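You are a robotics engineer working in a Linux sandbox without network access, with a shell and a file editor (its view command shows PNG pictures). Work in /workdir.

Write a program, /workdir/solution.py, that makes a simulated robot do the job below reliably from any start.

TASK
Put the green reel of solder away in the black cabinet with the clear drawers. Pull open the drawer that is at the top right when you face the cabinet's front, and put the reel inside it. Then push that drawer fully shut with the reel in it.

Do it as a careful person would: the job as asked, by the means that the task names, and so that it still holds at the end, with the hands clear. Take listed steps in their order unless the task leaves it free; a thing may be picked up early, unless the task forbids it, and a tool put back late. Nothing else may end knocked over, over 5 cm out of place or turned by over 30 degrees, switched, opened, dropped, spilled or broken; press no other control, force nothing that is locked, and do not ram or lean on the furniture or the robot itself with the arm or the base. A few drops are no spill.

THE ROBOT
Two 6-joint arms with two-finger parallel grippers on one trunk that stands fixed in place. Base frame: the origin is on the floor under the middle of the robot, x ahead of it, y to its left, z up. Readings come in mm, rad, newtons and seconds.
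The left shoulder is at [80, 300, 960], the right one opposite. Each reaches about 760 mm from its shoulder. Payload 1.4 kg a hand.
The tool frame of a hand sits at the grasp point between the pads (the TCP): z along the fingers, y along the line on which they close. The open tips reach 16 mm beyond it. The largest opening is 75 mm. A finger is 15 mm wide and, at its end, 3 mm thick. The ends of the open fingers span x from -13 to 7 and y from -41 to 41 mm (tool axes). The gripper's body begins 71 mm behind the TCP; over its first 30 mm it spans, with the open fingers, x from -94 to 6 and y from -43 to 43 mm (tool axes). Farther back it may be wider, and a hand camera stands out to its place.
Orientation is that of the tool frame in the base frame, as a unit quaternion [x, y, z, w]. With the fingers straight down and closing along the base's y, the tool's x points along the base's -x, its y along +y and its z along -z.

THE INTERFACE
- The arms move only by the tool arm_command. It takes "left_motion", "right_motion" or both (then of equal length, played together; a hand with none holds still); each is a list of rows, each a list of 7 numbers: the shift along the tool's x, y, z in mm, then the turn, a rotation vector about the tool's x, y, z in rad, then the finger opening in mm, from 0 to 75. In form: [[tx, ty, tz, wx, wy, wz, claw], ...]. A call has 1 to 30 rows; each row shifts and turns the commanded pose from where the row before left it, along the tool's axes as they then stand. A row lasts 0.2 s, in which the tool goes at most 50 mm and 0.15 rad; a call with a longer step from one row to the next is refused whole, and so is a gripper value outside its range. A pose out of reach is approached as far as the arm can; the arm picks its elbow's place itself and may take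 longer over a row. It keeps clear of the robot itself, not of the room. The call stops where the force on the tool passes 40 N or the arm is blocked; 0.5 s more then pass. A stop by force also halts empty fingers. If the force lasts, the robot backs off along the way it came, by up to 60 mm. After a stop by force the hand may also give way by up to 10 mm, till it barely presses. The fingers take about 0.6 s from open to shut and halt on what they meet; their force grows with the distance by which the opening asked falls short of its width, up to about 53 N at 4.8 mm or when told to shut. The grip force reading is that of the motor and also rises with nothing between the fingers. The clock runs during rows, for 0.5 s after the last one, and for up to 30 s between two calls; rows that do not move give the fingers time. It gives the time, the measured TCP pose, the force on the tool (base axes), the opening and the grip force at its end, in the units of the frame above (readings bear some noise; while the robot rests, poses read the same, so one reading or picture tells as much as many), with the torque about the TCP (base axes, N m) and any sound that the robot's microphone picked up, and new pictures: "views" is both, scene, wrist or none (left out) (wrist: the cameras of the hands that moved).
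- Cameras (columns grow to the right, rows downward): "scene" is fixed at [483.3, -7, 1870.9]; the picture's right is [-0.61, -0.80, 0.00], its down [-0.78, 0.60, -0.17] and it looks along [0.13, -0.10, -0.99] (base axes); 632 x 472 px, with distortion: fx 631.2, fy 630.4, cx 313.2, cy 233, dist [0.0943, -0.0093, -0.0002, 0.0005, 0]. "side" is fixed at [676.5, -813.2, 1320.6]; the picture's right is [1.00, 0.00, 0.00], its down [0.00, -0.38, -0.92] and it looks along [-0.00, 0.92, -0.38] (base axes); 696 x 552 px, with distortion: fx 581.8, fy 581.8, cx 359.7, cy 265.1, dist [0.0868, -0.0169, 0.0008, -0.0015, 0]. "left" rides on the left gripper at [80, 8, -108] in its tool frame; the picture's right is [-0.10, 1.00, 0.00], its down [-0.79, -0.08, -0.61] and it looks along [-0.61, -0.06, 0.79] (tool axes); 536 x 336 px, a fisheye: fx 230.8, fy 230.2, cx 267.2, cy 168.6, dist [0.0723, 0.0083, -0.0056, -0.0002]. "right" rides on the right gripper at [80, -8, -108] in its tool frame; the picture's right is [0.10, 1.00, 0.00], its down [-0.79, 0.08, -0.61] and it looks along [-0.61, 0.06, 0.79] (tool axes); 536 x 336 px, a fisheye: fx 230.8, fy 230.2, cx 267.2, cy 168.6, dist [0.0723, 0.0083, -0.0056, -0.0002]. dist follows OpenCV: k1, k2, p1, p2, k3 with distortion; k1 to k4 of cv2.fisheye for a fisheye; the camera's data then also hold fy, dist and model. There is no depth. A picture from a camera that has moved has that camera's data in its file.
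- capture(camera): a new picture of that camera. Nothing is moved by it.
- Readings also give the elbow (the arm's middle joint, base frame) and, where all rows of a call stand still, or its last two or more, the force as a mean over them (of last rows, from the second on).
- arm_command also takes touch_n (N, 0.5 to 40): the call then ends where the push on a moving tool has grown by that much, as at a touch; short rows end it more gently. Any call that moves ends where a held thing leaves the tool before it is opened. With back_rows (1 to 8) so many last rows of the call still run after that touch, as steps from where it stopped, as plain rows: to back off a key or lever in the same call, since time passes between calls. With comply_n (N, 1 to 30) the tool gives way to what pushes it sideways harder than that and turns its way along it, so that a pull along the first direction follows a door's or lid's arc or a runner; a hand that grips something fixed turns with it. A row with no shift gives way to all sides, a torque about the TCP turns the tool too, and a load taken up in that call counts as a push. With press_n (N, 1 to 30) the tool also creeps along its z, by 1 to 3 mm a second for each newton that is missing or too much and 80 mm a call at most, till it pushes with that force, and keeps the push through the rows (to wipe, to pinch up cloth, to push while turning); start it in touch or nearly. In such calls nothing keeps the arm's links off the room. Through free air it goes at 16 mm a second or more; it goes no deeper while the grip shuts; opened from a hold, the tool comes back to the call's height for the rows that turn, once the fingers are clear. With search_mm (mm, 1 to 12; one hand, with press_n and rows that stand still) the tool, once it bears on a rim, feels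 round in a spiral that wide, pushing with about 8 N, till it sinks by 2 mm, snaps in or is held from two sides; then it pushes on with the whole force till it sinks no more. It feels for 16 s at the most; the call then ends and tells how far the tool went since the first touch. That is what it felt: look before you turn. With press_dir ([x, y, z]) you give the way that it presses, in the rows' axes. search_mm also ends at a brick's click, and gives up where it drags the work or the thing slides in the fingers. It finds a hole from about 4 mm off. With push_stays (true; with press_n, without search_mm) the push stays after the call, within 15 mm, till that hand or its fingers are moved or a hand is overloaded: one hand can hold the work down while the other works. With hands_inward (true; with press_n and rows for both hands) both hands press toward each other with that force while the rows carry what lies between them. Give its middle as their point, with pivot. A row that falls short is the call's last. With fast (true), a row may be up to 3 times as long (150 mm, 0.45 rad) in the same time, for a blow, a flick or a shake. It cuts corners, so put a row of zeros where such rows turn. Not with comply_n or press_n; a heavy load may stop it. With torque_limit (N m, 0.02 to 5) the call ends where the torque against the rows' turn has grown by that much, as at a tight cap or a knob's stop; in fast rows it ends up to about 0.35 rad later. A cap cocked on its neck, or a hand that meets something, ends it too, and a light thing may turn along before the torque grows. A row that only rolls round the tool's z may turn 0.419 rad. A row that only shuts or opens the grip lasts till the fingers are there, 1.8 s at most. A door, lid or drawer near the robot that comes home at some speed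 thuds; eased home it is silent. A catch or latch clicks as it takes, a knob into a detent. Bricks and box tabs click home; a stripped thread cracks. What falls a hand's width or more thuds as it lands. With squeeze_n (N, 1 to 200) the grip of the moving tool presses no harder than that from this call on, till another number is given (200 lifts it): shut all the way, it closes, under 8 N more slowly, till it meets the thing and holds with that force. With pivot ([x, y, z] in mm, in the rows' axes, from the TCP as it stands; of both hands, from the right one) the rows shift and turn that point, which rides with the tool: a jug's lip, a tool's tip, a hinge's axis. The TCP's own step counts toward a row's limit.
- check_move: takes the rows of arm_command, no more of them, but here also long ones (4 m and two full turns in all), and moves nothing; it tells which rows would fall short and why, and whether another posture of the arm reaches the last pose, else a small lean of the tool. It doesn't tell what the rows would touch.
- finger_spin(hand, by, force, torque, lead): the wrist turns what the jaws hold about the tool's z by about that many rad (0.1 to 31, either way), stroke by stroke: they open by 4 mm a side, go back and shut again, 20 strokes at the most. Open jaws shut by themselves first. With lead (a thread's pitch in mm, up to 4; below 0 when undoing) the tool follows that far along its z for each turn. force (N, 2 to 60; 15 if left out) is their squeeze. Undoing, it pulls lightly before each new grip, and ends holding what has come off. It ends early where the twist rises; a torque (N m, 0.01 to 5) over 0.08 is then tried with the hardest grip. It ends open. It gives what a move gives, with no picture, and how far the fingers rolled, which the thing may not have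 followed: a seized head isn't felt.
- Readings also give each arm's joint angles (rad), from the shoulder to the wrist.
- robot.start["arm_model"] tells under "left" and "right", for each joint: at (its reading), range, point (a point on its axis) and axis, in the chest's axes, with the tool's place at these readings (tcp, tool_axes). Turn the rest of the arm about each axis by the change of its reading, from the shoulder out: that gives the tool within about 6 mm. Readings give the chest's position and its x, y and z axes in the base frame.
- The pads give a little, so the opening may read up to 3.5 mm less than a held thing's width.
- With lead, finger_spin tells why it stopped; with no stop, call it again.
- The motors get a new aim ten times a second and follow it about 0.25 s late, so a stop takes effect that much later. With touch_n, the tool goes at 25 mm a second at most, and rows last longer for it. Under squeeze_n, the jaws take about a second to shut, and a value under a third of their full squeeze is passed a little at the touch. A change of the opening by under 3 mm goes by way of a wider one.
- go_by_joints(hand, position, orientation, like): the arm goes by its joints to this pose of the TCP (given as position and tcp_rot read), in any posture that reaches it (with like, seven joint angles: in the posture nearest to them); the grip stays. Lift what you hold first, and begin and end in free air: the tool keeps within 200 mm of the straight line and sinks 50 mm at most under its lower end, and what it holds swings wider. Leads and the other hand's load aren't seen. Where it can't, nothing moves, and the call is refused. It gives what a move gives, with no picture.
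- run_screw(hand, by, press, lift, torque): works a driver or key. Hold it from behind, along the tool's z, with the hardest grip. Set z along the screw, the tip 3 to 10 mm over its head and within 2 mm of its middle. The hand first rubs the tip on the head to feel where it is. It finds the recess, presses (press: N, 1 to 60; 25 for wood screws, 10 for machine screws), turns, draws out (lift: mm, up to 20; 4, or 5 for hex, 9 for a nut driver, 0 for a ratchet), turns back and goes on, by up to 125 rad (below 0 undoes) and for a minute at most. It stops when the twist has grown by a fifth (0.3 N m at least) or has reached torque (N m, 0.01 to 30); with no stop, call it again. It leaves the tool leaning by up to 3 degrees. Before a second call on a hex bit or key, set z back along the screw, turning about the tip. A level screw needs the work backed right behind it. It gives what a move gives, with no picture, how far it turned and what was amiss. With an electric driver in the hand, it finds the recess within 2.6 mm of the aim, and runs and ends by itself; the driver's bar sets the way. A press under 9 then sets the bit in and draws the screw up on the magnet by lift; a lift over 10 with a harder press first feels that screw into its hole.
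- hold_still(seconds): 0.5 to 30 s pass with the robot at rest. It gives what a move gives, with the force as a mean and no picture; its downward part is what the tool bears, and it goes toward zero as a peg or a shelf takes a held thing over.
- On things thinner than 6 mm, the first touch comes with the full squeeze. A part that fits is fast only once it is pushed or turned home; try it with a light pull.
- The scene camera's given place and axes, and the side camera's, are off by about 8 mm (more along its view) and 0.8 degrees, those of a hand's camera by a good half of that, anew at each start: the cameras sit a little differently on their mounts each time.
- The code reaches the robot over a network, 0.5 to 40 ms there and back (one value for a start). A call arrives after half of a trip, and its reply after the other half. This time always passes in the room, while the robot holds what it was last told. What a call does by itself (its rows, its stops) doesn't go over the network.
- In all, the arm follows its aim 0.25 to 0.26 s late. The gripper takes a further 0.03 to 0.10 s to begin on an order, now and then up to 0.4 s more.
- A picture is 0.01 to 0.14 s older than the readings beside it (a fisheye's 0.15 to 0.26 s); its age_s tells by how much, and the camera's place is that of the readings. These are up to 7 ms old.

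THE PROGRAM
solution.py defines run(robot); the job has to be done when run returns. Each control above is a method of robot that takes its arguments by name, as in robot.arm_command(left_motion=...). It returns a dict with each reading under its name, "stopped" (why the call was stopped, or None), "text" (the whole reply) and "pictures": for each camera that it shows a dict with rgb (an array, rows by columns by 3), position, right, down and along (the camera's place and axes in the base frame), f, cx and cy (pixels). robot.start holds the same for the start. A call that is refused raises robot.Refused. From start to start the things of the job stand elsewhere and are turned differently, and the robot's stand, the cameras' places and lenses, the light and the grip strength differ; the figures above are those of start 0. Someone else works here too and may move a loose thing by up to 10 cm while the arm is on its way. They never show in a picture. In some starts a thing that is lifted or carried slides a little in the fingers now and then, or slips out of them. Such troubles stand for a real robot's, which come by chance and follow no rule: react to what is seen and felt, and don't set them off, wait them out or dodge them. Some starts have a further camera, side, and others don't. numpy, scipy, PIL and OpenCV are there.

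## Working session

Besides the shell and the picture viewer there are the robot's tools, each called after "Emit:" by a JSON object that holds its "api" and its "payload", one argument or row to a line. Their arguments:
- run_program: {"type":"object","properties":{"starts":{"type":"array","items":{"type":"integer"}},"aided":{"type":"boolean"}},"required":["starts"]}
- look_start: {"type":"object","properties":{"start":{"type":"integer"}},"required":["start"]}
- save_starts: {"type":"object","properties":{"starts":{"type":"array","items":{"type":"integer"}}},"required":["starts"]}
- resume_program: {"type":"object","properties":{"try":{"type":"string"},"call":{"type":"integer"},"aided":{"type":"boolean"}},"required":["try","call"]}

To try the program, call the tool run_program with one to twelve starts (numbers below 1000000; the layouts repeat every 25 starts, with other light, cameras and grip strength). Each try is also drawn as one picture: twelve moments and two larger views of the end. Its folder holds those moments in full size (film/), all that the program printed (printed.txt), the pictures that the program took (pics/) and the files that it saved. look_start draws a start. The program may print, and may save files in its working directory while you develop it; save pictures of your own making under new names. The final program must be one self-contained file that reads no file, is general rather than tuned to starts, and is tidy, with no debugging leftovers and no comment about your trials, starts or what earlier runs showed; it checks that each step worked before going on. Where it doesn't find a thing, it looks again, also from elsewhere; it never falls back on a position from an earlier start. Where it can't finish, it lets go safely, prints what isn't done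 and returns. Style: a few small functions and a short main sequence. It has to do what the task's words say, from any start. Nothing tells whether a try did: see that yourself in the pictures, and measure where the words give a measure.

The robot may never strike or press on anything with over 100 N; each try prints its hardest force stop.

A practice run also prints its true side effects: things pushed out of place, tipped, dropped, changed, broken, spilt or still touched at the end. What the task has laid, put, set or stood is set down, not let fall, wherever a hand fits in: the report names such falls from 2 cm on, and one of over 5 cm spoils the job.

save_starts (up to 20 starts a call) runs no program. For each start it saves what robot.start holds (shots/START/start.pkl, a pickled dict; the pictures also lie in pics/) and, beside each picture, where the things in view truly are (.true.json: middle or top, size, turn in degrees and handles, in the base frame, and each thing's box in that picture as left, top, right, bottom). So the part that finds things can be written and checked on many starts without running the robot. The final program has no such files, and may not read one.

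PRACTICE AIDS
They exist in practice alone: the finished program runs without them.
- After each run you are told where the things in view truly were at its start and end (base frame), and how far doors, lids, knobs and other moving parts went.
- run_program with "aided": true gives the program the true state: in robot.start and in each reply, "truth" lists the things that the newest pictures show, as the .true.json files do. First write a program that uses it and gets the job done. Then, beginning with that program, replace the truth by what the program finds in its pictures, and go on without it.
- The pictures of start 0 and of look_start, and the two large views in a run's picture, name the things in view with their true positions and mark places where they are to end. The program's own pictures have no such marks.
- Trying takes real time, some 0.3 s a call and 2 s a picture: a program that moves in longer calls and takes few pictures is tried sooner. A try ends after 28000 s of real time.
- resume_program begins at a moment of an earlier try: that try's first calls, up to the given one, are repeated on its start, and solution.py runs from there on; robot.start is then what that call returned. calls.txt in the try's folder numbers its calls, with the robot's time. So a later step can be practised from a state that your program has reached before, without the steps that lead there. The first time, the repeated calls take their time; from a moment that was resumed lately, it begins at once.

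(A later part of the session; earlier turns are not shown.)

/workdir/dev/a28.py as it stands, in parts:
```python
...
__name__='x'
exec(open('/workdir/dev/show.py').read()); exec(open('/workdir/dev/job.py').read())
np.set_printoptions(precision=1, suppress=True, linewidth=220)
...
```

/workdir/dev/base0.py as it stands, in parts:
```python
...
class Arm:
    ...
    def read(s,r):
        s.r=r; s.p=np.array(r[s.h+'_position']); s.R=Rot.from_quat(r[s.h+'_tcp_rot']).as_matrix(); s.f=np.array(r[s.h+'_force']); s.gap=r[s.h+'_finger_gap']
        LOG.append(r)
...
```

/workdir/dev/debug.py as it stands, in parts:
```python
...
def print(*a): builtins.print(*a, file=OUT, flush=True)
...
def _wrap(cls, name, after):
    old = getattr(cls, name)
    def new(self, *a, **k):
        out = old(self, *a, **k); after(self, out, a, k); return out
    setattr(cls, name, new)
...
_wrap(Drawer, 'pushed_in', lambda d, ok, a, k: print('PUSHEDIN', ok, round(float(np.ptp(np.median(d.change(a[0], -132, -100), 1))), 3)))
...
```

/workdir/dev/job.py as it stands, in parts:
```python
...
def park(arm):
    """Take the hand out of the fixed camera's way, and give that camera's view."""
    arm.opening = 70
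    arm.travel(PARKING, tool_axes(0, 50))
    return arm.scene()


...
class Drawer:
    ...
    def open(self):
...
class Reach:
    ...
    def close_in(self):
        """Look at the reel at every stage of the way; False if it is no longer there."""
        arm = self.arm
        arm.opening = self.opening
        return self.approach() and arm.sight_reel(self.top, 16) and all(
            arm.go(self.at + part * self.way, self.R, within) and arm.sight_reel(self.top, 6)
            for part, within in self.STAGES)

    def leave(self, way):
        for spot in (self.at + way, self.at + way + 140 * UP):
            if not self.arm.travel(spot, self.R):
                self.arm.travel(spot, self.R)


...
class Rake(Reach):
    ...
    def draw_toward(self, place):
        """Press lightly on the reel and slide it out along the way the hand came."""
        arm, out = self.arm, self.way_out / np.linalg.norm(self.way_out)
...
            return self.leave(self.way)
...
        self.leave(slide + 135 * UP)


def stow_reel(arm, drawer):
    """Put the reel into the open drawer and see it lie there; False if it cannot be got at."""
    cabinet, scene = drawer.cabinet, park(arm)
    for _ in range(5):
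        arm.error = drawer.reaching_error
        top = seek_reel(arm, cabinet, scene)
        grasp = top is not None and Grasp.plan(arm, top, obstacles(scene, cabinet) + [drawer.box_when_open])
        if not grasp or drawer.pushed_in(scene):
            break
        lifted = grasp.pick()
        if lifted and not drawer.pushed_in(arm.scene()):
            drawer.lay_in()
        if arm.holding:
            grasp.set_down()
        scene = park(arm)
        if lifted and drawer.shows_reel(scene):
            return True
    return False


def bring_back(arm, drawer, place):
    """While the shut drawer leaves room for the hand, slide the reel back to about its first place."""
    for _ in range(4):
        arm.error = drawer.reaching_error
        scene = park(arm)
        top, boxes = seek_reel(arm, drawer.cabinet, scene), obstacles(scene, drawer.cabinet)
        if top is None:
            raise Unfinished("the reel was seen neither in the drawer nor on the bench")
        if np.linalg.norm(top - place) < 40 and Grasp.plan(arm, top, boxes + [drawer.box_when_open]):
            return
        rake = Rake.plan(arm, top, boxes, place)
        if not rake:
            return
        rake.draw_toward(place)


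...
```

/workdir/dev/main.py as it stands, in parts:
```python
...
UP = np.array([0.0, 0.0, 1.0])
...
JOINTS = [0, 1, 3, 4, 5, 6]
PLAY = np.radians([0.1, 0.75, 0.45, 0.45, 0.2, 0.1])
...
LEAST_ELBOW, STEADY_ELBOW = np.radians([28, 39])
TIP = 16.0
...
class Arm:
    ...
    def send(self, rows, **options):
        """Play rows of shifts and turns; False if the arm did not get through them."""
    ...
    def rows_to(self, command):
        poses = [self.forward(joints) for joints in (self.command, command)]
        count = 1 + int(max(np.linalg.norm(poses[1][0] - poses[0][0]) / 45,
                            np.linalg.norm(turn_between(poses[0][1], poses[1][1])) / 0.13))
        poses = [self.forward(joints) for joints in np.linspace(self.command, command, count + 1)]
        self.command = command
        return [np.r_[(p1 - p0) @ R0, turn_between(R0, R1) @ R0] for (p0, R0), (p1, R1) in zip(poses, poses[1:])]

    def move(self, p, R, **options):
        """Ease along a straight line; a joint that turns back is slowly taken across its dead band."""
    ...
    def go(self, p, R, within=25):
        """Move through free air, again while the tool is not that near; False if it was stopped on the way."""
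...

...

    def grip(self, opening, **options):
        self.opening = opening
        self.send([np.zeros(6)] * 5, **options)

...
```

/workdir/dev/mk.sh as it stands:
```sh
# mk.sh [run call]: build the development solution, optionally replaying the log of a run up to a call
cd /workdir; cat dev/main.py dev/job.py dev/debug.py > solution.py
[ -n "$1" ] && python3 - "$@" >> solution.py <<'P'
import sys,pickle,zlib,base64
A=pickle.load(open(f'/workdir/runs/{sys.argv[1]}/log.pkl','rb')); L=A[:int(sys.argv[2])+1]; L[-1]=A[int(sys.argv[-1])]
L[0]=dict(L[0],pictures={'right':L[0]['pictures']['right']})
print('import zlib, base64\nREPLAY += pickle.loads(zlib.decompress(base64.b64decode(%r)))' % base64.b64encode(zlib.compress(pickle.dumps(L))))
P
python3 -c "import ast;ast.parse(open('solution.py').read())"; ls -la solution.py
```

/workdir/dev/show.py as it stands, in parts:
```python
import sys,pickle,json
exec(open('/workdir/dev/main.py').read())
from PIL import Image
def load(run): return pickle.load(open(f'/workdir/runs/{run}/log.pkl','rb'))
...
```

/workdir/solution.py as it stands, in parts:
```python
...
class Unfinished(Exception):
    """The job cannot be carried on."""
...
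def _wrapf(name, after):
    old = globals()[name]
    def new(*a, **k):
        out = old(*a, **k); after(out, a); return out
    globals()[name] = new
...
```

```bash
cd /workdir && sed -n '56,66p' runs/028_start13/calls.txt | cut -c1-120; python3 - <<'P'
import pickle
L=pickle.load(open('/workdir/runs/028_start13/log.pkl','rb'))
for i in range(45,54): print(i,L[i]['call'],L[i].get('time'),L[i]['kw'].get('camera'))
P
python3 - <<'P'
s=open('/workdir/dev/main.py').read()
s=s.replace('''PLAY = np.radians([0.1, 0.75, 0.45, 0.45, 0.2, 0.1])
''','''PLAY = np.radians([0.1, 0.75, 0.45, 0.45, 0.2, 0.1])
PRELOAD = np.radians([0, 1.2, 1.5, 2.5, 0, 0])
''')
s=s.replace('''    def grip(self, opening, **options):
''','''    def bear_down(self, share):
        """Strain the soft joints so that the fingertips press a few newtons harder (or softer) where they lie."""
        self.send([row for _ in range(6) for row in self.rows_to(self.command + share * PRELOAD / 6)])

    def grip(self, opening, **options):
''')
open('/workdir/dev/main.py','w').write(s)
s=open('/workdir/dev/job.py').read()
old=s[s.index("        arm, out = self.arm, self.way_out /"):s.index("def stow_reel(")]
s=s.replace(old,'''        arm, out = self.arm, self.way_out / np.linalg.norm(self.way_out)
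        if not (self.close_in() and arm.go(self.at + 4 * UP, self.R, within=7)):
            return self.leave(self.way)
        slide = out * np.clip((place - self.top) @ out + 10, 35, 75)
        arm.bear_down(1)
        arm.move(arm.p + slide, arm.R)
        arm.bear_down(-1)
        self.leave(slide + 135 * UP)


''')
s=s.replace("    for _ in range(5):\n        arm.error = drawer.reaching_error\n        scene = park(arm)\n        top, boxes","    for _ in range(4):\n        arm.error = drawer.reaching_error\n        scene = park(arm)\n        top, boxes")
open('/workdir/dev/job.py','w').write(s)
s=open('/workdir/dev/debug.py').read()
s+='''_wrap(Arm, 'bear_down', lambda d, ok, a, k: print('BORE', a))
if __import__('os').path.exists('/nonexistent'): pass
'''
s=s.replace("if __import__('os').path.exists('/nonexistent'): pass\n","")
open('/workdir/dev/debug.py','w').write(s)
P
```

```text
56 179.3 s arm_command
57 183.6 s arm_command
58 190.2 s arm_command
59 191.0 s arm_command
60 191.0 s capture
61 193.9 s arm_command
62 193.9 s capture
63 205.1 s arm_command
64 209.6 s arm_command
65 209.6 s capture
66 213.9 s arm_command
45 arm_command 183.6 None
46 arm_command 190.2 None
47 arm_command 191.0 None
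48 capture None scene
49 arm_command 193.9 None
50 capture None scene
51 arm_command 205.1 None
52 arm_command 209.6 None
53 capture None right
```

```bash
cd /workdir && cat > dev/stop_rake.py <<'P'
def _halt(*a): raise Unfinished('halted')
_wrapf('bring_back', _halt)
P
sh dev/mk.sh 028_start13 49 49 && cat dev/stop_rake.py >> solution.py
```

```text
-rw-r--r-- 1 agent agent 3714377 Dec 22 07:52 solution.py
```

Emit:
{"api": "resume_program", "payload": {
  "try": "028_start13",
  "call": 61,
  "aided": true
}}

```text
start 13: the program ran to its end; ended at 393 s after 61 calls; force stops 0; side effects: none; picture: runs/029_start13/film.png
truly, at the start (base frame, mm): top right small parts cabinet drawer middle [860.0, -73.0, 925.0], slid to 0.0 (shut 0.0, open 125.0); solder reel middle [669.0, -181.0, 754.0], turned 168.0 degrees; top right small parts cabinet drawer inside top [862.0, -73.0, 906.0], turned -90.0 degrees; tester's TEST key middle [474.0, 357.0, 764.0], slid to -0.0 (shut 0.0, open 2.0); cell tester's contact clip middle [465.0, 383.0, 770.0], turned to -0.0 degrees (shut 0.0, open 100.0); cell tester middle [495.0, 380.0, 754.0], turned -96.0 degrees; pencil middle [270.0, 250.0, 744.0], turned -90.0 degrees; steel parts dish middle [520.0, 200.0, 761.0], turned -90.0 degrees; rechargeable cell middle [488.0, 475.0, 742.0], turned -66.0 degrees; rechargeable cell middle [529.0, 448.0, 742.0], turned -116.0 degrees; insulating tape middle [445.0, 90.0, 749.0], turned -90.0 degrees; small circuit board middle [450.0, 520.0, 744.0], turned -83.0 degrees; cross screwdriver middle [660.0, 330.0, 755.0], turned -6.0 degrees; cell charger's contact clip middle [600.0, 475.0, 770.0], turned to -0.0 degrees (shut 0.0, open 100.0);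 small circuit board middle [542.0, 518.0, 744.0], turned -89.0 degrees; pliers middle [658.0, 178.0, 748.0], turned -81.0 degrees
truly, at the end (base frame, mm): top right small parts cabinet drawer middle [860.0, -73.0, 925.0], slid to -0.0 (shut 0.0, open 125.0); solder reel middle [741.0, -125.0, 754.0], turned 173.0 degrees; tester's TEST key middle [474.0, 357.0, 764.0], slid to -0.0 (shut 0.0, open 2.0); cell tester's contact clip middle [465.0, 383.0, 770.0], turned to -0.0 degrees (shut 0.0, open 100.0); cell tester middle [495.0, 380.0, 754.0], turned -96.0 degrees; pencil middle [270.0, 250.0, 744.0], turned -90.0 degrees; steel parts dish middle [520.0, 200.0, 761.0], turned -90.0 degrees; rechargeable cell middle [488.0, 475.0, 742.0], turned -66.0 degrees; rechargeable cell middle [529.0, 448.0, 742.0], turned -116.0 degrees; insulating tape middle [445.0, 90.0, 749.0], turned -90.0 degrees; small circuit board middle [450.0, 520.0, 744.0], turned -83.0 degrees; cross screwdriver middle [660.0, 330.0, 755.0], turned -6.0 degrees; cell charger's contact clip middle [600.0, 475.0, 770.0], turned to -0.0 degrees (shut 0.0, open 100.0); small circuit board middle [542.0, 518.0, 744.0], turned -89.0 degrees; pliers middle [658.0, 178.0, 748.0], turned -81.0 degrees; cell charger middle [641.0, 475.0, 757.0], turned -90.0 degrees
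truly, parts that move: top right small parts cabinet drawer slides from 0 (shut) to 125 (open) mm: 0 at the start, 0 to 124.8 on the way, -0 at the end; tester's TEST key slides from 0 (shut) to 2 (open) mm: -0 at the start, -0 to -0 on the way, -0 at the end; cell tester's contact clip turns from 0 (shut) to 100 (open) degrees: -0 at the start, -0 to -0 on the way, -0 at the end; cell charger's contact clip turns from 0 (shut) to 100 (open) degrees: -0 at the start, -0 to -0 on the way, -0 at the end; middle right small parts cabinet drawer slides from 0 (shut) to 125 (open) mm: 0 at the start, 0 to 0 on the way, 0 at the end; top third small parts cabinet drawer slides from 0 (shut) to 125 (open) mm: 0 at the start, 0 to 0 on the way, 0 at the end; middle third small parts cabinet drawer slides from 0 (shut) to 125 (open) mm: 0 at the start, 0 to 0 on the way, 0 at the end; bottom right small parts cabinet drawer slides from 0 (shut) to 125 (open) mm: 0 at the start, 0 to 0 on the way, 0 at the end
```

```bash
cd /workdir && sed -n '/STICKS/,$p' runs/029_*/out.txt | grep -v '^reel.*True' | cut -c1-175 | head -48
```

```text
STICKS False
 t193.9 p [ 429.5 -399.5 1048.7] [-0. 51.] e108 miss [-0.5  0.5  3.7] lag [-0.2 -0.3  0.6 -0.6 -0.4 -0.5] f [4. 0. 2.] gap 70.0 | -0.0 ([741, -125, 754], 0) 
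FOUND [ -46.9  -52.  -167.5] true (array([ -46. ,  -52. , -181.5]), 0)
PLAN ('Rake', array([13.9, 57. ]), 0, 70, array([ -31.8, -136.3,   90. ]), 14, 14, 42)
 t209.8 p [ 693.2 -321.  1013.3] [15. 59.] e40 miss [ 0.9 -4.9 -1.6] lag [ 0.6 -1.4  3.7 -2.8  0.8  0.5] f [-6.  0. -2.] gap 69.8 | -0.0 ([741, -125, 754], 0) 
 t214.2 p [ 692.9 -315.2  875.8] [14. 57.] e63 miss [0.6 0.9 0.9] lag [ 0.2  0.5  0.8 -0.3  0.9 -0.1] f [ 0. -2.  2.] gap 69.8 | -0.0 ([741, -125, 754], 0) 
 t218.3 p [ 707.7 -254.7  833.5] [14. 57.] e53 miss [ 1.1  0.  -0.8] lag [ 0.1  0.5  0.4 -1.  -0.   0.5] f [-8. -1.  1.] gap 69.8 | -0.0 ([741, -125, 754], 0) 
 t221.8 p [ 714.8 -220.9  812.6] [14. 57.] e47 miss [ 0.3 -0.3  0.8] lag [ 0.1  0.6 -0.2  0.1  0.2 -0.2] f [-8. -1.  2.] gap 69.8 | -0.0 ([741, -125, 754], 0) 
 t225.3 p [ 727.3 -179.8  794. ] [14. 58.] e27 miss [ 3.2 -0.   5.1] lag [ 0.1  0.2  1.4 -0.2  0.3  0. ] f [4. 0. 2.] gap 69.8 | -0.0 ([741, -125, 754], 0) 
 t227.0 p [ 725.9 -178.7  788.2] [14. 58.] e30 miss [ 1.8  1.1 -0.7] lag [ 0.   2.4 -1.1  4.7  0.1 -0.6] f [-2. -0.  4.] gap 69.8 | -0.0 ([741, -125, 754], 0) 
BORE (1,)
 t230.8 p [ 694.6 -238.4  765.5] [17. 54.] e53 miss [-14.3  13.3 -22.7] lag [-0.9 -0.8 -0.   1.8  1.2 -0.5] f [ 6.  2. -2.] gap 69.7 | -0.0 ([741, -125, 754], 0) 
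 t232.7 p [ 703.9 -249.8  779.6] [15. 56.] e52 miss [-5.   1.9 -8.6] lag [-0.3 -1.3 -0.4 -0.7 -0.1 -0.1] f [ 9.  0. -4.] gap 69.8 | -0.0 ([741, -125, 754], 0) 
BORE (-1,)
 t237.3 p [ 708.7 -253.8  922.8] [14. 57.] e43 miss [ 1.7 -1.   2.9] lag [-0.3 -1.4 -0.8  0.1 -0.  -0.2] f [ 1.  0. -2.] gap 69.8 | -0.0 ([741, -125, 754], 0) 
 t242.3 p [ 706.3 -253.3 1064.8] [13. 69.] e42 miss [-0.7 -0.5  4.9] lag [-0.2 -0.2 -0.5  0.4 -0.5  0.2] f [14.  2.  2.] gap 69.8 | -0.0 ([741, -125, 754], 0) 
RAKED (array([ -46. ,  -52. , -181.5]), 0)
 t248.3 p [ 429.1 -399.7 1042.7] [ 0. 51.] e109 miss [-0.9  0.3 -2.3] lag [ 0.1 -0.3 -0.6  1.6  0.3 -0.1] f [2. 0. 1.] gap 69.8 | -0.0 ([741, -125, 754], 0) 
FOUND [ -46.9  -52.  -167.5] true (array([ -46. ,  -52. , -181.5]), 0)
PLAN ('Rake', array([13.9, 57. ]), 0, 70, array([ -31.8, -136.3,   90. ]), 14, 14, 42)
 t257.9 p [ 692.5 -319.  1014.4] [14. 60.] e43 miss [ 0.2 -2.9 -0.5] lag [ 0.3  0.2  0.7 -0.6 -0.3 -0. ] f [-7.  0. -2.] gap 69.8 | -0.0 ([741, -125, 754], 0) 
 t262.5 p [ 693.1 -315.8  875.2] [14. 57.] e63 miss [0.8 0.3 0.3] lag [ 0.2  0.6  0.5 -0.   0.2 -0.3] f [-1.  0.  2.] gap 69.8 | -0.0 ([741, -125, 754], 0) 
 t266.8 p [ 707.3 -255.1  834.7] [14. 57.] e54 miss [ 0.7 -0.4  0.4] lag [ 0.2  0.7 -0.2 -0.6  0.3  0.5] f [-7. -1.  1.] gap 69.8 | -0.0 ([741, -125, 754], 0) 
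 t270.3 p [ 714.9 -219.5  812.9] [14. 57.] e46 miss [0.4 1.1 1.1] lag [-0.   0.7  0.   0.   0.4 -0.3] f [-11.  -3.   2.] gap 69.8 | -0.0 ([741, -125, 754], 0) 
 t273.8 p [ 726.6 -179.9  793.2] [14. 58.] e30 miss [ 2.5 -0.2  4.3] lag [0.2 0.6 0.4 0.3 0.5 0.2] f [5. 1. 1.] gap 69.8 | -0.0 ([741, -125, 754], 0) 
 t275.6 p [ 723.3 -179.4  784.8] [14. 57.] e30 miss [-0.8  0.3 -4.1] lag [-0.   1.4  1.   2.7 -0.3 -0.3] f [-8. -2.  5.] gap 69.8 | -0.0 ([741, -125, 754], 0) 
BORE (1,)
 t279.4 p [ 693.1 -245.4  766.2] [15. 54.] e55 miss [-13.2   7.  -18.6] lag [-0.8 -0.4 -0.3  1.6 -0.2 -0.4] f [ 7.  1. -1.] gap 69.7 | -0.0 ([741, -125, 754], 0) 
 t281.2 p [ 701.2 -249.2  779. ] [14. 56.] e55 miss [-5.1  3.2 -5.8] lag [-0.5 -1.1 -1.2 -0.  -0.4 -0.1] f [ 4.  1. -2.] gap 69.8 | -0.0 ([741, -125, 754], 0) 
BORE (-1,)
 t285.8 p [ 709.3 -252.5  923.2] [14. 57.] e43 miss [2.2 0.2 3.3] lag [-0.5 -1.5 -0.6  0.1 -0.6 -0. ] f [ 0. -0. -2.] gap 69.8 | -0.0 ([741, -125, 754], 0) 
 t290.5 p [ 705.7 -254.6 1065.7] [14. 70.] e45 miss [-1.4 -1.9  5.8] lag [-0.   0.3 -1.7  1.3 -0.3  0.4] f [6. 0. 1.] gap 69.8 | -0.0 ([741, -125, 754], 0) 
RAKED (array([ -46. ,  -52. , -181.5]), 0)
 t296.6 p [ 429.5 -397.6 1045.3] [ 0. 50.] e108 miss [-0.5  2.4  0.3] lag [-0.4 -0.4  0.2  0.6 -0.4 -0.6] f [ 4. -1.  2.] gap 69.8 | -0.0 ([741, -125, 754], 0) 
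FOUND [ -46.9  -52.  -167.5] true (array([ -46. ,  -52. , -181.5]), 0)
PLAN ('Rake', array([13.9, 57. ]), 0, 70, array([ -31.8, -136.3,   90. ]), 14, 14, 42)
 t306.3 p [ 691.4 -319.1 1012.9] [14. 59.] e44 miss [-0.9 -3.  -2. ] lag [ 0.4  0.5 -0.3 -0.  -0.2  0. ] f [-3. -1. -1.] gap 69.8 | -0.0 ([741, -125, 754], 0) 
 t310.7 p [ 693.1 -316.1  876.8] [14. 57.] e64 miss [ 0.8 -0.   1.9] lag [ 0.   1.1  0.   0.2  0.1 -0.2] f [ 0. -0.  2.] gap 69.8 | -0.0 ([741, -125, 754], 0) 
 t315.0 p [ 707.4 -256.   834.1] [14. 57.] e55 miss [ 0.7 -1.3 -0.2] lag [ 0.2  0.5 -0.1 -0.5  0.5  0.5] f [-6. -1.  2.] gap 69.8 | -0.0 ([741, -125, 754], 0) 
 t318.5 p [ 714.2 -219.1  811.3] [14. 57.] e47 miss [-0.4  1.6 -0.6] lag [-0.   0.6 -0.2  0.1  0.3 -0.1] f [-8. -2.  1.] gap 69.8 | -0.0 ([741, -125, 754], 0) 
 t322.2 p [ 727.4 -179.6  791.9] [14. 57.] e27 miss [3.3 0.1 3. ] lag [ 0.1 -0.5  2.4 -0.6  0.2  0.1] f [12.  2. -2.] gap 69.8 | -0.0 ([741, -125, 754], 0) 
 t324.2 p [ 725.8 -178.7  788. ] [14. 57.] e29 miss [ 1.7  1.  -0.9] lag [ 0.1  2.5 -1.1  4.3  0.3 -0.5] f [-11.  -2.   4.] gap 69.8 | -0.0 ([741, -125, 754], 0) 
BORE (1,)
 t328.0 p [ 695.4 -243.1  766. ] [16. 54.] e53 miss [-13.4   8.6 -22. ] lag [-0.8 -0.4 -0.1  1.2  0.6 -0.4] f [ 7.  2. -2.] gap 69.7 | -0.0 ([741, -125, 754], 0) 
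 t329.7 p [ 704.9 -250.1  781.5] [15. 56.] e53 miss [-3.9  1.6 -6.5] lag [-0.3 -0.7 -1.4  0.1  0.1 -0.3] f [ 2.  1. -3.] gap 69.8 | -0.0 ([741, -125, 754], 0) 
BORE (-1,)
 t334.1 p [ 709.3 -253.8  922.8] [14. 57.] e42 miss [ 2.2 -1.1  2.9] lag [-0.1 -1.5  0.  -0.4  0.2 -0.3] f [ 1. -0. -2.] gap 69.8 | -0.0 ([741, -125, 754], 0) 
 t338.9 p [ 706.1 -252.9 1058.9] [14. 69.] e43 miss [-1.  -0.2 -1. ] lag [-0.1 -0.4 -1.   0.5 -0.4  0.4] f [-0.  0. -2.] gap 69.8 | -0.0 ([741, -125, 754], 0) 
```

```bash
cd /workdir; ls; ls dev; wc dev/main.py dev/job.py dev/debug.py; cat dev/mk.sh
```

```text
dev
pics
runs
shots
solution.py
start0
tab.py
a1.py
a10.py
a11.py
a12.py
a13.py
a14.py
a15.py
a16.py
a2.py
a20.py
a21.py
a22.py
a23.py
a24.py
a25.py
a26.py
a27.py
a28.py
a29.py
a3.py
a30.py
a31.py
a4.py
a5.py
a5b.py
a6.py
a7.py
a8.py
a9.py
base0.py
brief.sh
cam.py
core.py
debug.py
errs.pkl
exp1.py
exp2.py
exp3.py
fing.pkl
fing0.py
grid0.py
job.py
job_015.py
job_022.py
job_024.py
job_025.py
kin.py
lag0.py
main.py
main_013.py
main_022.py
main_024.py
main_025.py
mk.sh
mont.py
moves.py
opt.py
p1.py
plot.py
reach0.py
scene0.py
scene1.py
scene2.py
scene3.py
show.py
stop_rake.py
t1.py
  443  2557 19982 dev/main.py
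  342  1730 14225 dev/job.py
   85   582  5035 dev/debug.py
  870  4869 39242 total
# mk.sh [run call]: build the development solution, optionally replaying the log of a run up to a call
cd /workdir; cat dev/main.py dev/job.py dev/debug.py > solution.py
[ -n "$1" ] && python3 - "$@" >> solution.py <<'P'
import sys,pickle,zlib,base64
A=pickle.load(open(f'/workdir/runs/{sys.argv[1]}/log.pkl','rb')); L=A[:int(sys.argv[2])+1]; L[-1]=A[int(sys.argv[-1])]
L[0]=dict(L[0],pictures={'right':L[0]['pictures']['right']})
print('import zlib, base64\nREPLAY += pickle.loads(zlib.decompress(base64.b64decode(%r)))' % base64.b64encode(zlib.compress(pickle.dumps(L))))
P
python3 -c "import ast;ast.parse(open('solution.py').read())"; ls -la solution.py
```

```bash
cd /workdir; cat dev/main.py
```

```text
"""Put the green reel of solder into the cabinet's top right drawer and shut that drawer.

The right arm does the job. Its readings are only roughly true, so it works in the frame of the
cabinet and corrects its pose from its own camera before every fine move. Lengths are in mm.
"""
import cv2
import numpy as np
from scipy import ndimage
from scipy.optimize import least_squares
from scipy.spatial.transform import Rotation

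UP = np.array([0.0, 0.0, 1.0])
RANDOM = np.random.default_rng(0)

# The cabinet's frame lies in the middle of the top right drawer's front: x inward, y left, z up.
COLUMNS, ROWS, PITCH_Y, PITCH_Z = 4, 3, 102.0, 77.5
FRONT_W, FRONT_H, BARS_X = 95.0, 70.0, 2.0
MIDDLE = np.array([0, (COLUMNS - 1) * PITCH_Y, (1 - ROWS) * PITCH_Z]) / 2
TAB_Z, RIM_Z, FLOOR_Z, BENCH_Z, TRAVEL = 5.5, 35.0, -29.5, -195.5, 125.0
REEL_R, REEL_H, FLANGE, BIN_H = 27.0, 28.0, 2.0, 125.0
SAFE_Z = 110.0
PARKING = np.array([430.0, -400.0, 1045.0])

# The robot: its six moving joints, their dead band, and its hand in tool axes.
JOINTS = [0, 1, 3, 4, 5, 6]
PLAY = np.radians([0.1, 0.75, 0.45, 0.45, 0.2, 0.1])
PRELOAD = np.radians([0, 1.2, 1.5, 2.5, 0, 0])
LEAST_ELBOW, STEADY_ELBOW = np.radians([28, 39])
TIP = 16.0
GRIP_POINT = np.array([0.0, 0.0, 6.0])
FINGER_EDGES = [([8.45, 6.2, -14.2], [8.67, 18.45, -44.3], 1, 10),
                ([-2.5, -1.17, 12.1], [-36.3, 0.56, -25.0], -1, 10),
                ([8.23, 1.55, 12.1], [8.21, 4.54, -3.9], 1, 5)]
FINGER = [(8, 2, 16), (8, 6, -14), (8, 19, -48), (-45, 19, -50), (-94, 12, -55), (-30, 4, -18), (-5, 2, 16)]
BODY = [(93, 21, -121), (93, 21, -95), (45, 15, -108), (6, 43, -100), (6, 43, -71), (-94, 43, -71), (-94, 43, -100),
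        (-130, 35, -135), (-130, 35, -200), (-5, 40, -200), (6, 43, -100)]

CELL = 3.0
BENCH = np.moveaxis(np.mgrid[200:1000:CELL, -600:600:CELL], 0, 2)


class Unfinished(Exception):
    """The job cannot be carried on."""


# Geometry

def turn(vector):
    return Rotation.from_rotvec(vector).as_matrix()


def turn_between(a, b):
    return Rotation.from_matrix(b @ a.T).as_rotvec()


def tool_axes(heading, tilt, roll=0.0):
    """Fingers tilted from straight down toward a heading, then rolled about their length (degrees)."""
    lean = Rotation.from_euler("ZY", [heading, -tilt], degrees=True).as_matrix()
    return lean @ np.diag([-1.0, 1.0, -1.0]) @ turn(np.radians(roll) * UP)


class Frame:
    """An upright frame."""

    def __init__(self, origin, yaw):
        self.origin, self.yaw, self.axes = origin, yaw, turn(np.radians(yaw) * UP)

    def at(self, *point):
        return self.origin + self.axes @ point

    def local(self, points):
        return (points - self.origin) @ self.axes


def hand_points(opening):
    """Points along the edges of the hand and its camera, in tool axes."""
    lines = np.add(FINGER, [0, opening / 2, 0]), np.array(BODY)
    half = np.vstack([np.linspace(line[:-1], line[1:], 4).reshape(-1, 3) for line in lines])
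    return np.r_[half, half * [1, -1, 1]]


def clearance(points, boxes):
    """The least distance of points from boxes, each given as a frame and its half sizes."""
    gaps = [np.abs(frame.local(points)) - half for frame, half in boxes]
    return min((np.linalg.norm(np.maximum(gap, 0), axis=-1) + np.minimum(gap.max(-1), 0)).min() for gap in gaps)


# Fitting outlines to pictures

class View:
    """A picture and its camera. A shift (move, turn about the pivot) displaces what the camera sees."""

    def __init__(self, picture):
        self.lens = picture
        self.rgb = picture["rgb"].astype(np.float32)
        self.grey = ndimage.gaussian_filter(self.rgb.mean(2), 0.6)
        self.log = np.log(self.grey + 8)
        self.p = self.pivot = np.array(picture["position"], float)
        self.R = np.array([picture["right"], picture["down"], picture["along"]], float).T

    def pixels(self, points, shift=np.zeros(6)):
        c = ((points - self.pivot) @ turn(-shift[..., 3:]) + shift[..., None, :3] + self.pivot - self.p) @ self.R
        lens, k = self.lens, self.lens["dist"]
        r = np.hypot(c[..., 0], c[..., 1]) + 1e-9
        if lens["model"] == "fisheye":
            a, terms = np.arctan2(r, c[..., 2]), [k[3], k[2], k[1], k[0], 1]
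        else:
            a, terms = r / np.maximum(c[..., 2], 0.3 * r), [k[4], k[1], k[0], 1]
        scale = a * np.polyval(terms, a * a) / r
        return c[..., :2] * scale[..., None] * [lens["f"], lens["fy"]] + [lens["cx"], lens["cy"]]

    def corrected(self, p, R, shift):
        """Where a pose that rides with the camera truly is, if things appear displaced by this shift."""
        back = turn(-shift[3:])
        return self.pivot + back @ (p - self.pivot - shift[:3]), back @ R


def sample(image, pixels):
    return ndimage.map_coordinates(image, [pixels[..., 1], pixels[..., 0]], order=1, cval=np.nan)


def search(score, spread, trials=None):
    """The best-scoring shift, by random trials that narrow down on the best ones."""
    trials = RANDOM.normal(size=(5000, 6)) * spread if trials is None else trials
    for narrowing in 0.6 ** np.arange(1, 9):
        best = trials[np.argsort(-score(trials))[:40]]
        trials = np.r_[best, np.repeat(best, 12, 0) + RANDOM.normal(size=(480, 6)) * spread * narrowing]
    return best[0]


def edge_normals(view, outline, shift=np.zeros(6)):
    """An outline is points, directions along it, and directions toward its light side."""
    points, along, light = outline
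    at = view.pixels(points, shift)
    tangent = view.pixels(points + along, shift) - at
    normal = np.c_[tangent[:, 1], -tangent[:, 0]] / np.linalg.norm(tangent, axis=1)[:, None]
    return at, normal * np.sign(((view.pixels(points + light, shift) - at) * normal).sum(1))[:, None]


def fit_edges(view, image, outline, shift, spread):
    """Refine a shift on the image's edges; also gives the share of the outline that is confirmed."""
    for reach in (4, 3, 2):
        at, normal = edge_normals(view, outline, shift)
        steps = np.arange(-reach, reach + 0.1, 0.2)
        line, half = at[:, None] + steps[:, None] * normal[:, None], 0.75 * normal[:, None]
        rise = np.nan_to_num(sample(image, line + half) - sample(image, line - half))
        peak = rise.argmax(1)
        seen = (rise.max(1) > 12) & (peak > 0) & (peak < len(steps) - 1)
        found = at + steps[peak][:, None] * normal

        def misses(trial):
            return ((view.pixels(outline[0], trial) - found) * normal).sum(1)[seen]

        shift = least_squares(lambda s: np.r_[misses(s) / 0.6, s / spread], shift, loss="soft_l1", x_scale=spread).x
    return shift, (np.abs(misses(shift)) < 1).sum() / len(seen)


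def fit_silhouette(view, image, outline, spread):
    _, normal = edge_normals(view, outline)
    soft = np.log(ndimage.gaussian_filter(image, 0.7) + 8)

    def score(shifts):
        at = view.pixels(outline[0], shifts)
        return np.nansum(np.clip(sample(soft, at + 2 * normal) - sample(soft, at - 2 * normal), -0.1, 1.0), -1)

    return fit_edges(view, image, outline, search(score, spread), spread)


def finger_outline(gap):
    rows = [np.array([point + [0, gap / 2, 0], np.subtract(b, a) / 30, [0, outward, 0]]) * [1, side, 1]
            for side in (1, -1) for a, b, outward, count in FINGER_EDGES for point in np.linspace(a, b, count)]
    return np.swapaxes(rows, 0, 1)


# Seeing the cabinet

def fronts_outline(cabinet):
    """The edges between the drawer fronts and the black bars."""
    rows = []
    for column, row in np.ndindex(COLUMNS, ROWS):
        middle = np.array([BARS_X, column * PITCH_Y, -row * PITCH_Z])
        for side in (1, -1):
            for t in np.linspace(-0.4, 0.4, 7):
                rows.append([middle + [0, side * FRONT_W / 2, t * FRONT_H], [0, 0, 1], [0, -side, 0]])
                rows.append([middle + [0, t * FRONT_W, side * FRONT_H / 2], [0, 1, 0], [0, 0, -side]])
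    outline = np.swapaxes(rows, 0, 1) @ cabinet.axes.T
    outline[0] += cabinet.origin
    return outline


def bars_score(view, outline, rough=False):
    """Scores shifts by how much darker the picture is on the bars than on the fronts beside them."""
    every, width, blur, inside = (5, 5, 2.5, 30) if rough else (3, 3, 1, 12)
    points, _, light = outline[:, ::every]
    dark = ndimage.gaussian_filter(ndimage.minimum_filter(view.log, width), blur)

    def score(shifts):
        front, bar = (sample(dark, view.pixels(points + way * light, shifts)) for way in (inside, -3.5))
        return np.nansum(np.clip(front - bar, -0.5, 0.5), -1)

    return score


def fit_fronts(view, cabinet, spread):
    """The likeliest shift of the fronts in the view, or None. A fit that is off by a whole drawer is left out."""
    outline = fronts_outline(cabinet)
    score = bars_score(view, outline)
    fits = [fit_edges(view, view.grey, outline, search(score, spread), spread) for _ in range(6)]
    shift, share = max(fits, key=lambda fit: fit[1] - 0.01 * np.sum((fit[0] / spread) ** 2))
    return shift if share > 0.2 and np.linalg.norm(shift / spread) < 4 else None


def spot_cabinet(view):
    """The cabinet's frame, sought all over the bench, or None; and the shift by which it seems to lean."""
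    outline, view.pivot = fronts_outline(Frame(view.p - MIDDLE, 0)), view.p
    rough, fine = bars_score(view, outline, rough=True), bars_score(view, outline)
    spread, fits = np.array([25, 25, 25, 0.04, 0.04, 0.15]), []
    for _ in range(6):
        trials = RANDOM.uniform([550, -450, 780, -0.08, -0.08, -1.3], [1000, 450, 940, 0.08, 0.08, 1.3], (15000, 6))
        shift = search(rough, spread, trials - np.r_[view.p, 0, 0, 0])
        shift = search(fine, spread / 3, shift + RANDOM.normal(size=(2000, 6)) * spread / 3)
        fits.append(fit_edges(view, view.grey, outline, shift, np.repeat([1000, 1], 3)))
    shift, share = max(fits, key=lambda fit: fine(fit[0]))
    upright = Frame(view.p, Rotation.from_rotvec(shift[3:]).as_euler("zyx", degrees=True)[0])
    cabinet = Frame(upright.at(*(shift[:3] @ turn(shift[3:]) - MIDDLE)), upright.yaw)
    return cabinet if share > 0.5 else None, np.r_[0, 0, 0, turn_between(upright.axes, turn(shift[3:]))]


# Seeing the reel and the bin beside it

def greenness(view):
    r, g, b = np.moveaxis(ndimage.gaussian_filter(view.rgb, (0.6, 0.6, 0)), 2, 0)
    return 255 * np.clip(np.minimum(g - r, 2 * (g - b)) / (g + 15), 0, 0.5)


def reel_outline(top, camera):
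    """The top flange's rim and the near side of the bottom flange."""
    angles = np.linspace(0, 2 * np.pi, 40, endpoint=False)
    out = np.c_[np.cos(angles), np.sin(angles), 0 * angles]
    facing = out[:, :2] @ (camera - top)[:2] / np.hypot(*(camera - top)[:2])
    drop = np.r_[FLANGE * (facing > 0), np.full((facing > 0.3).sum(), REEL_H)]
    out = np.r_[out, out[facing > 0.3]]
    return np.array([top + REEL_R * out - drop[:, None] * UP, np.cross(UP, out), -out])


def from_above(view, image, z):
    """The image laid out on the level plane at height z."""
    return np.nan_to_num(sample(image, view.pixels(np.dstack([BENCH, np.full(BENCH.shape[:2], z)]))))


def spot_reel(view, z):
    """The middle of a green disc of the reel's size at height z, or None."""
    r = np.hypot(*np.mgrid[-48:49:CELL, -48:49:CELL])
    disc, ring = (r > 12) & (r < 26), (r > 38) & (r < 48)
    match = cv2.filter2D(from_above(view, greenness(view), z), -1, disc / disc.sum() - 3 * ring / ring.sum())
    best = np.unravel_index(match.argmax(), match.shape)
    return np.r_[BENCH[best], z] if match[best] > 60 else None


def spot_bin(view, z):
    """A list with the box round the blue bin that stands at height z, if there is one."""
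    r, g, b = np.moveaxis(ndimage.gaussian_filter(view.rgb / np.percentile(view.rgb, 75, (0, 1)), (1, 1, 0)), 2, 0)
    blue = ndimage.binary_fill_holes((b - np.maximum(r, g) > 0.07 * (b + 0.1)) & (b > 0.25)).astype(float)
    covered = np.minimum(from_above(view, blue, z), from_above(view, blue, z + BIN_H)) > 0.5
    parts, count = ndimage.label(ndimage.binary_opening(covered, iterations=6))
    if not count:
        return []
    middle, size, yaw = cv2.minAreaRect(BENCH[parts == np.bincount(parts[parts > 0]).argmax()].astype(np.float32))
    return [(Frame(np.r_[middle, z], yaw), np.r_[np.divide(size, 2) + CELL, BIN_H])]


# The right arm

class Arm:
    """p and R are the best guess of the tool's true pose: its reading plus the error last seen."""

    def __init__(self, robot):
        self.robot = robot
        model, chest = robot.start["arm_model"]["right"], np.array(robot.start["chest position"])
        self.home, self.points, self.axes, limits = (np.array(model[key])[JOINTS]
                                                     for key in ("at", "point", "axis", "range"))
        self.points += chest
        self.tool = model["tcp"] + chest, Rotation.from_matrix(np.transpose(model["tool_axes"])).as_matrix()
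        self.limits = limits.T + [[0.05], [-0.05]]
        self.limits[0, 2] = LEAST_ELBOW
        self.error = np.zeros(3), np.eye(3)
        self.take(robot.start)
        self.command, self.way, self.opening = self.joints, np.zeros(6), 75
        self.mount = self.find_mount(View(robot.start["pictures"]["right"]))

    def take(self, reply):
        self.joints = np.array(reply["right_joint angles"])[JOINTS]
        self.read = np.array(reply["right_position"]), Rotation.from_quat(reply["right_tcp_rot"]).as_matrix()
        self.gap = reply["right_finger_gap"]

    @property
    def p(self):
        return self.read[0] + self.error[0]

    @property
    def R(self):
        return self.error[1] @ self.read[1]

    @property
    def holding(self):
        return self.opening == 0 and self.gap > 40

    def bearing(self, p):
        return np.degrees(np.arctan2(*(p - self.points[0])[1::-1]))

    def find_mount(self, view):
        """The camera's true pose in tool axes, from how it sees the fingers."""
        view.p, view.R = (view.p - self.p) @ self.R, self.R.T @ view.R
        view.pivot = view.p
        shift, share = fit_silhouette(view, view.grey, finger_outline(self.gap), np.repeat([4, 0.004], 3))
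        return view.corrected(view.p, view.R, shift * (share > 0.5))

    def forward(self, joints):
        p, R = self.tool
        for point, spin in zip(self.points[::-1], turn(self.axes * (joints - self.home)[:, None])[::-1]):
            p, R = point + spin @ (p - point), spin @ R
        return p, R

    def inverse(self, p, R, near):
        """Joint angles for a true pose. Where the arm is too short, the hand's tilt gives way."""
        p, R = p - self.error[0], self.error[1].T @ R

        def misses(joints):
            at, axes = self.forward(joints)
            return np.r_[at - p, turn_between(R, axes) @ R * [300, 10, 300]]

        return least_squares(misses, np.clip(near, *self.limits), bounds=self.limits, xtol=1e-5).x

    def elbow(self, p, R):
        """The elbow's bend in a pose; 0 if the joints do not reach it."""
        joints = self.inverse(p, R, self.joints)
        return joints[2] if np.all((joints > self.limits[0] + 0.02) & (joints < self.limits[1] - 0.02)) else 0

    def steadied(self, p, R):
        """R, tilted up as far as it takes to keep the elbow well bent: stretched out, the arm sways."""
        while self.elbow(p, R) < STEADY_ELBOW and R[2, 2] < -0.2:
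            R = turn(0.03 * np.cross(R[:, 2], UP)) @ R
        return R

    def send(self, rows, **options):
        """Play rows of shifts and turns; False if the arm did not get through them."""
        rows = [[*map(float, row), float(self.opening)] for row in rows]
        for first in range(0, len(rows), 30):
            try:
                reply = self.robot.arm_command(right_motion=rows[first:first + 30], **options)
            except self.robot.Refused:
                break
            self.take(reply)
            if reply["stopped"] or "out of reach" in reply["text"]:
                break
        else:
            return True
        self.command, self.way = self.joints, np.zeros(6)
        return False

    def rows_to(self, command):
        poses = [self.forward(joints) for joints in (self.command, command)]
        count = 1 + int(max(np.linalg.norm(poses[1][0] - poses[0][0]) / 45,
                            np.linalg.norm(turn_between(poses[0][1], poses[1][1])) / 0.13))
        poses = [self.forward(joints) for joints in np.linspace(self.command, command, count + 1)]
        self.command = command
        return [np.r_[(p1 - p0) @ R0, turn_between(R0, R1) @ R0] for (p0, R0), (p1, R1) in zip(poses, poses[1:])]

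    def move(self, p, R, **options):
        """Ease along a straight line; a joint that turns back is slowly taken across its dead band."""
        spin = turn_between(self.R, R)
        t = np.linspace(0, 1, min(27, 5 + int(1.1 * np.sqrt(np.linalg.norm(np.r_[p - self.p, 200 * spin])))))
        parts, path = t ** 3 * (10 - 15 * t + 6 * t * t), [self.joints]
        for part in parts:
            path.append(self.inverse(self.p + part * (p - self.p), turn(part * spin) @ self.R, path[-1]))
        steps, rows = np.diff(path[1:], axis=0), []
        rates = steps / np.diff(parts)[:, None]
        for step, rate in zip(np.r_[np.zeros((3, 6)), steps], np.r_[rates[[0, 0, 0]], rates]):
            way = np.clip(self.way + np.clip(rate / np.radians(0.4), -0.4, 0.4), -1, 1)
            rows += self.rows_to(self.command + step + PLAY * (way - self.way))
            self.way = way
        return self.send(rows, **options)

    def go(self, p, R, within=25):
        """Move through free air, again while the tool is not that near; False if it was stopped on the way."""
        for _ in range(3):
            if not self.move(p, R):
                return False
            self.command = self.joints + PLAY * self.way
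            if np.linalg.norm(p - self.p) < within:
                break
        return True

    def travel(self, p, R):
        return self.go(p, self.steadied(p, R))

    def feel(self, way, R, most, give, **options):
        """Creep on until the tool falls behind by that much, then ease off; False if nothing holds it back."""
        start, gone, asked = self.p, 0, 0
        while gone < most and asked - gone < give and self.move(start + (gone + 6) * way, R, **options):
            gone, asked = (self.p - start) @ way, asked + 6
        self.way = np.zeros(6)
        self.send(self.rows_to(self.joints))
        return gone < most

    def bear_down(self, share):
        """Strain the soft joints so that the fingertips press a few newtons harder (or softer) where they lie."""
        self.send([row for _ in range(6) for row in self.rows_to(self.command + share * PRELOAD / 6)])

    def grip(self, opening, **options):
        self.opening = opening
        self.send([np.zeros(6)] * 5, **options)

    def scene(self):
        return View(self.robot.capture(camera="scene")["pictures"]["scene"])

    def view(self):
        view = View(self.robot.capture(camera="right")["pictures"]["right"])
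        view.p, view.R, view.pivot = self.p + self.R @ self.mount[0], self.R @ self.mount[1], self.p
        return view

    def correct(self, view, shift):
        p, R = view.corrected(self.p, self.R, shift)
        self.error = p - self.read[0], R @ self.read[1].T

    def locate(self, cabinet):
        """Correct the pose from the drawer fronts; False if they are not seen."""
        view = self.view()
        shift = fit_fronts(view, cabinet, np.repeat([15, 0.04], 3))
        if shift is not None:
            self.correct(view, shift)
        return shift is not None

    def sight_reel(self, top, doubt):
        """Correct the pose from the reel; False if the reel is not where it was."""
        view = self.view()
        shift, share = fit_silhouette(view, greenness(view), reel_outline(top, view.p), np.repeat([doubt, 0.01], 3))
        there = share > 0.5 and np.linalg.norm(shift[:2]) < 2.5 * doubt
        if there:
            self.correct(view, shift)
        return there
```

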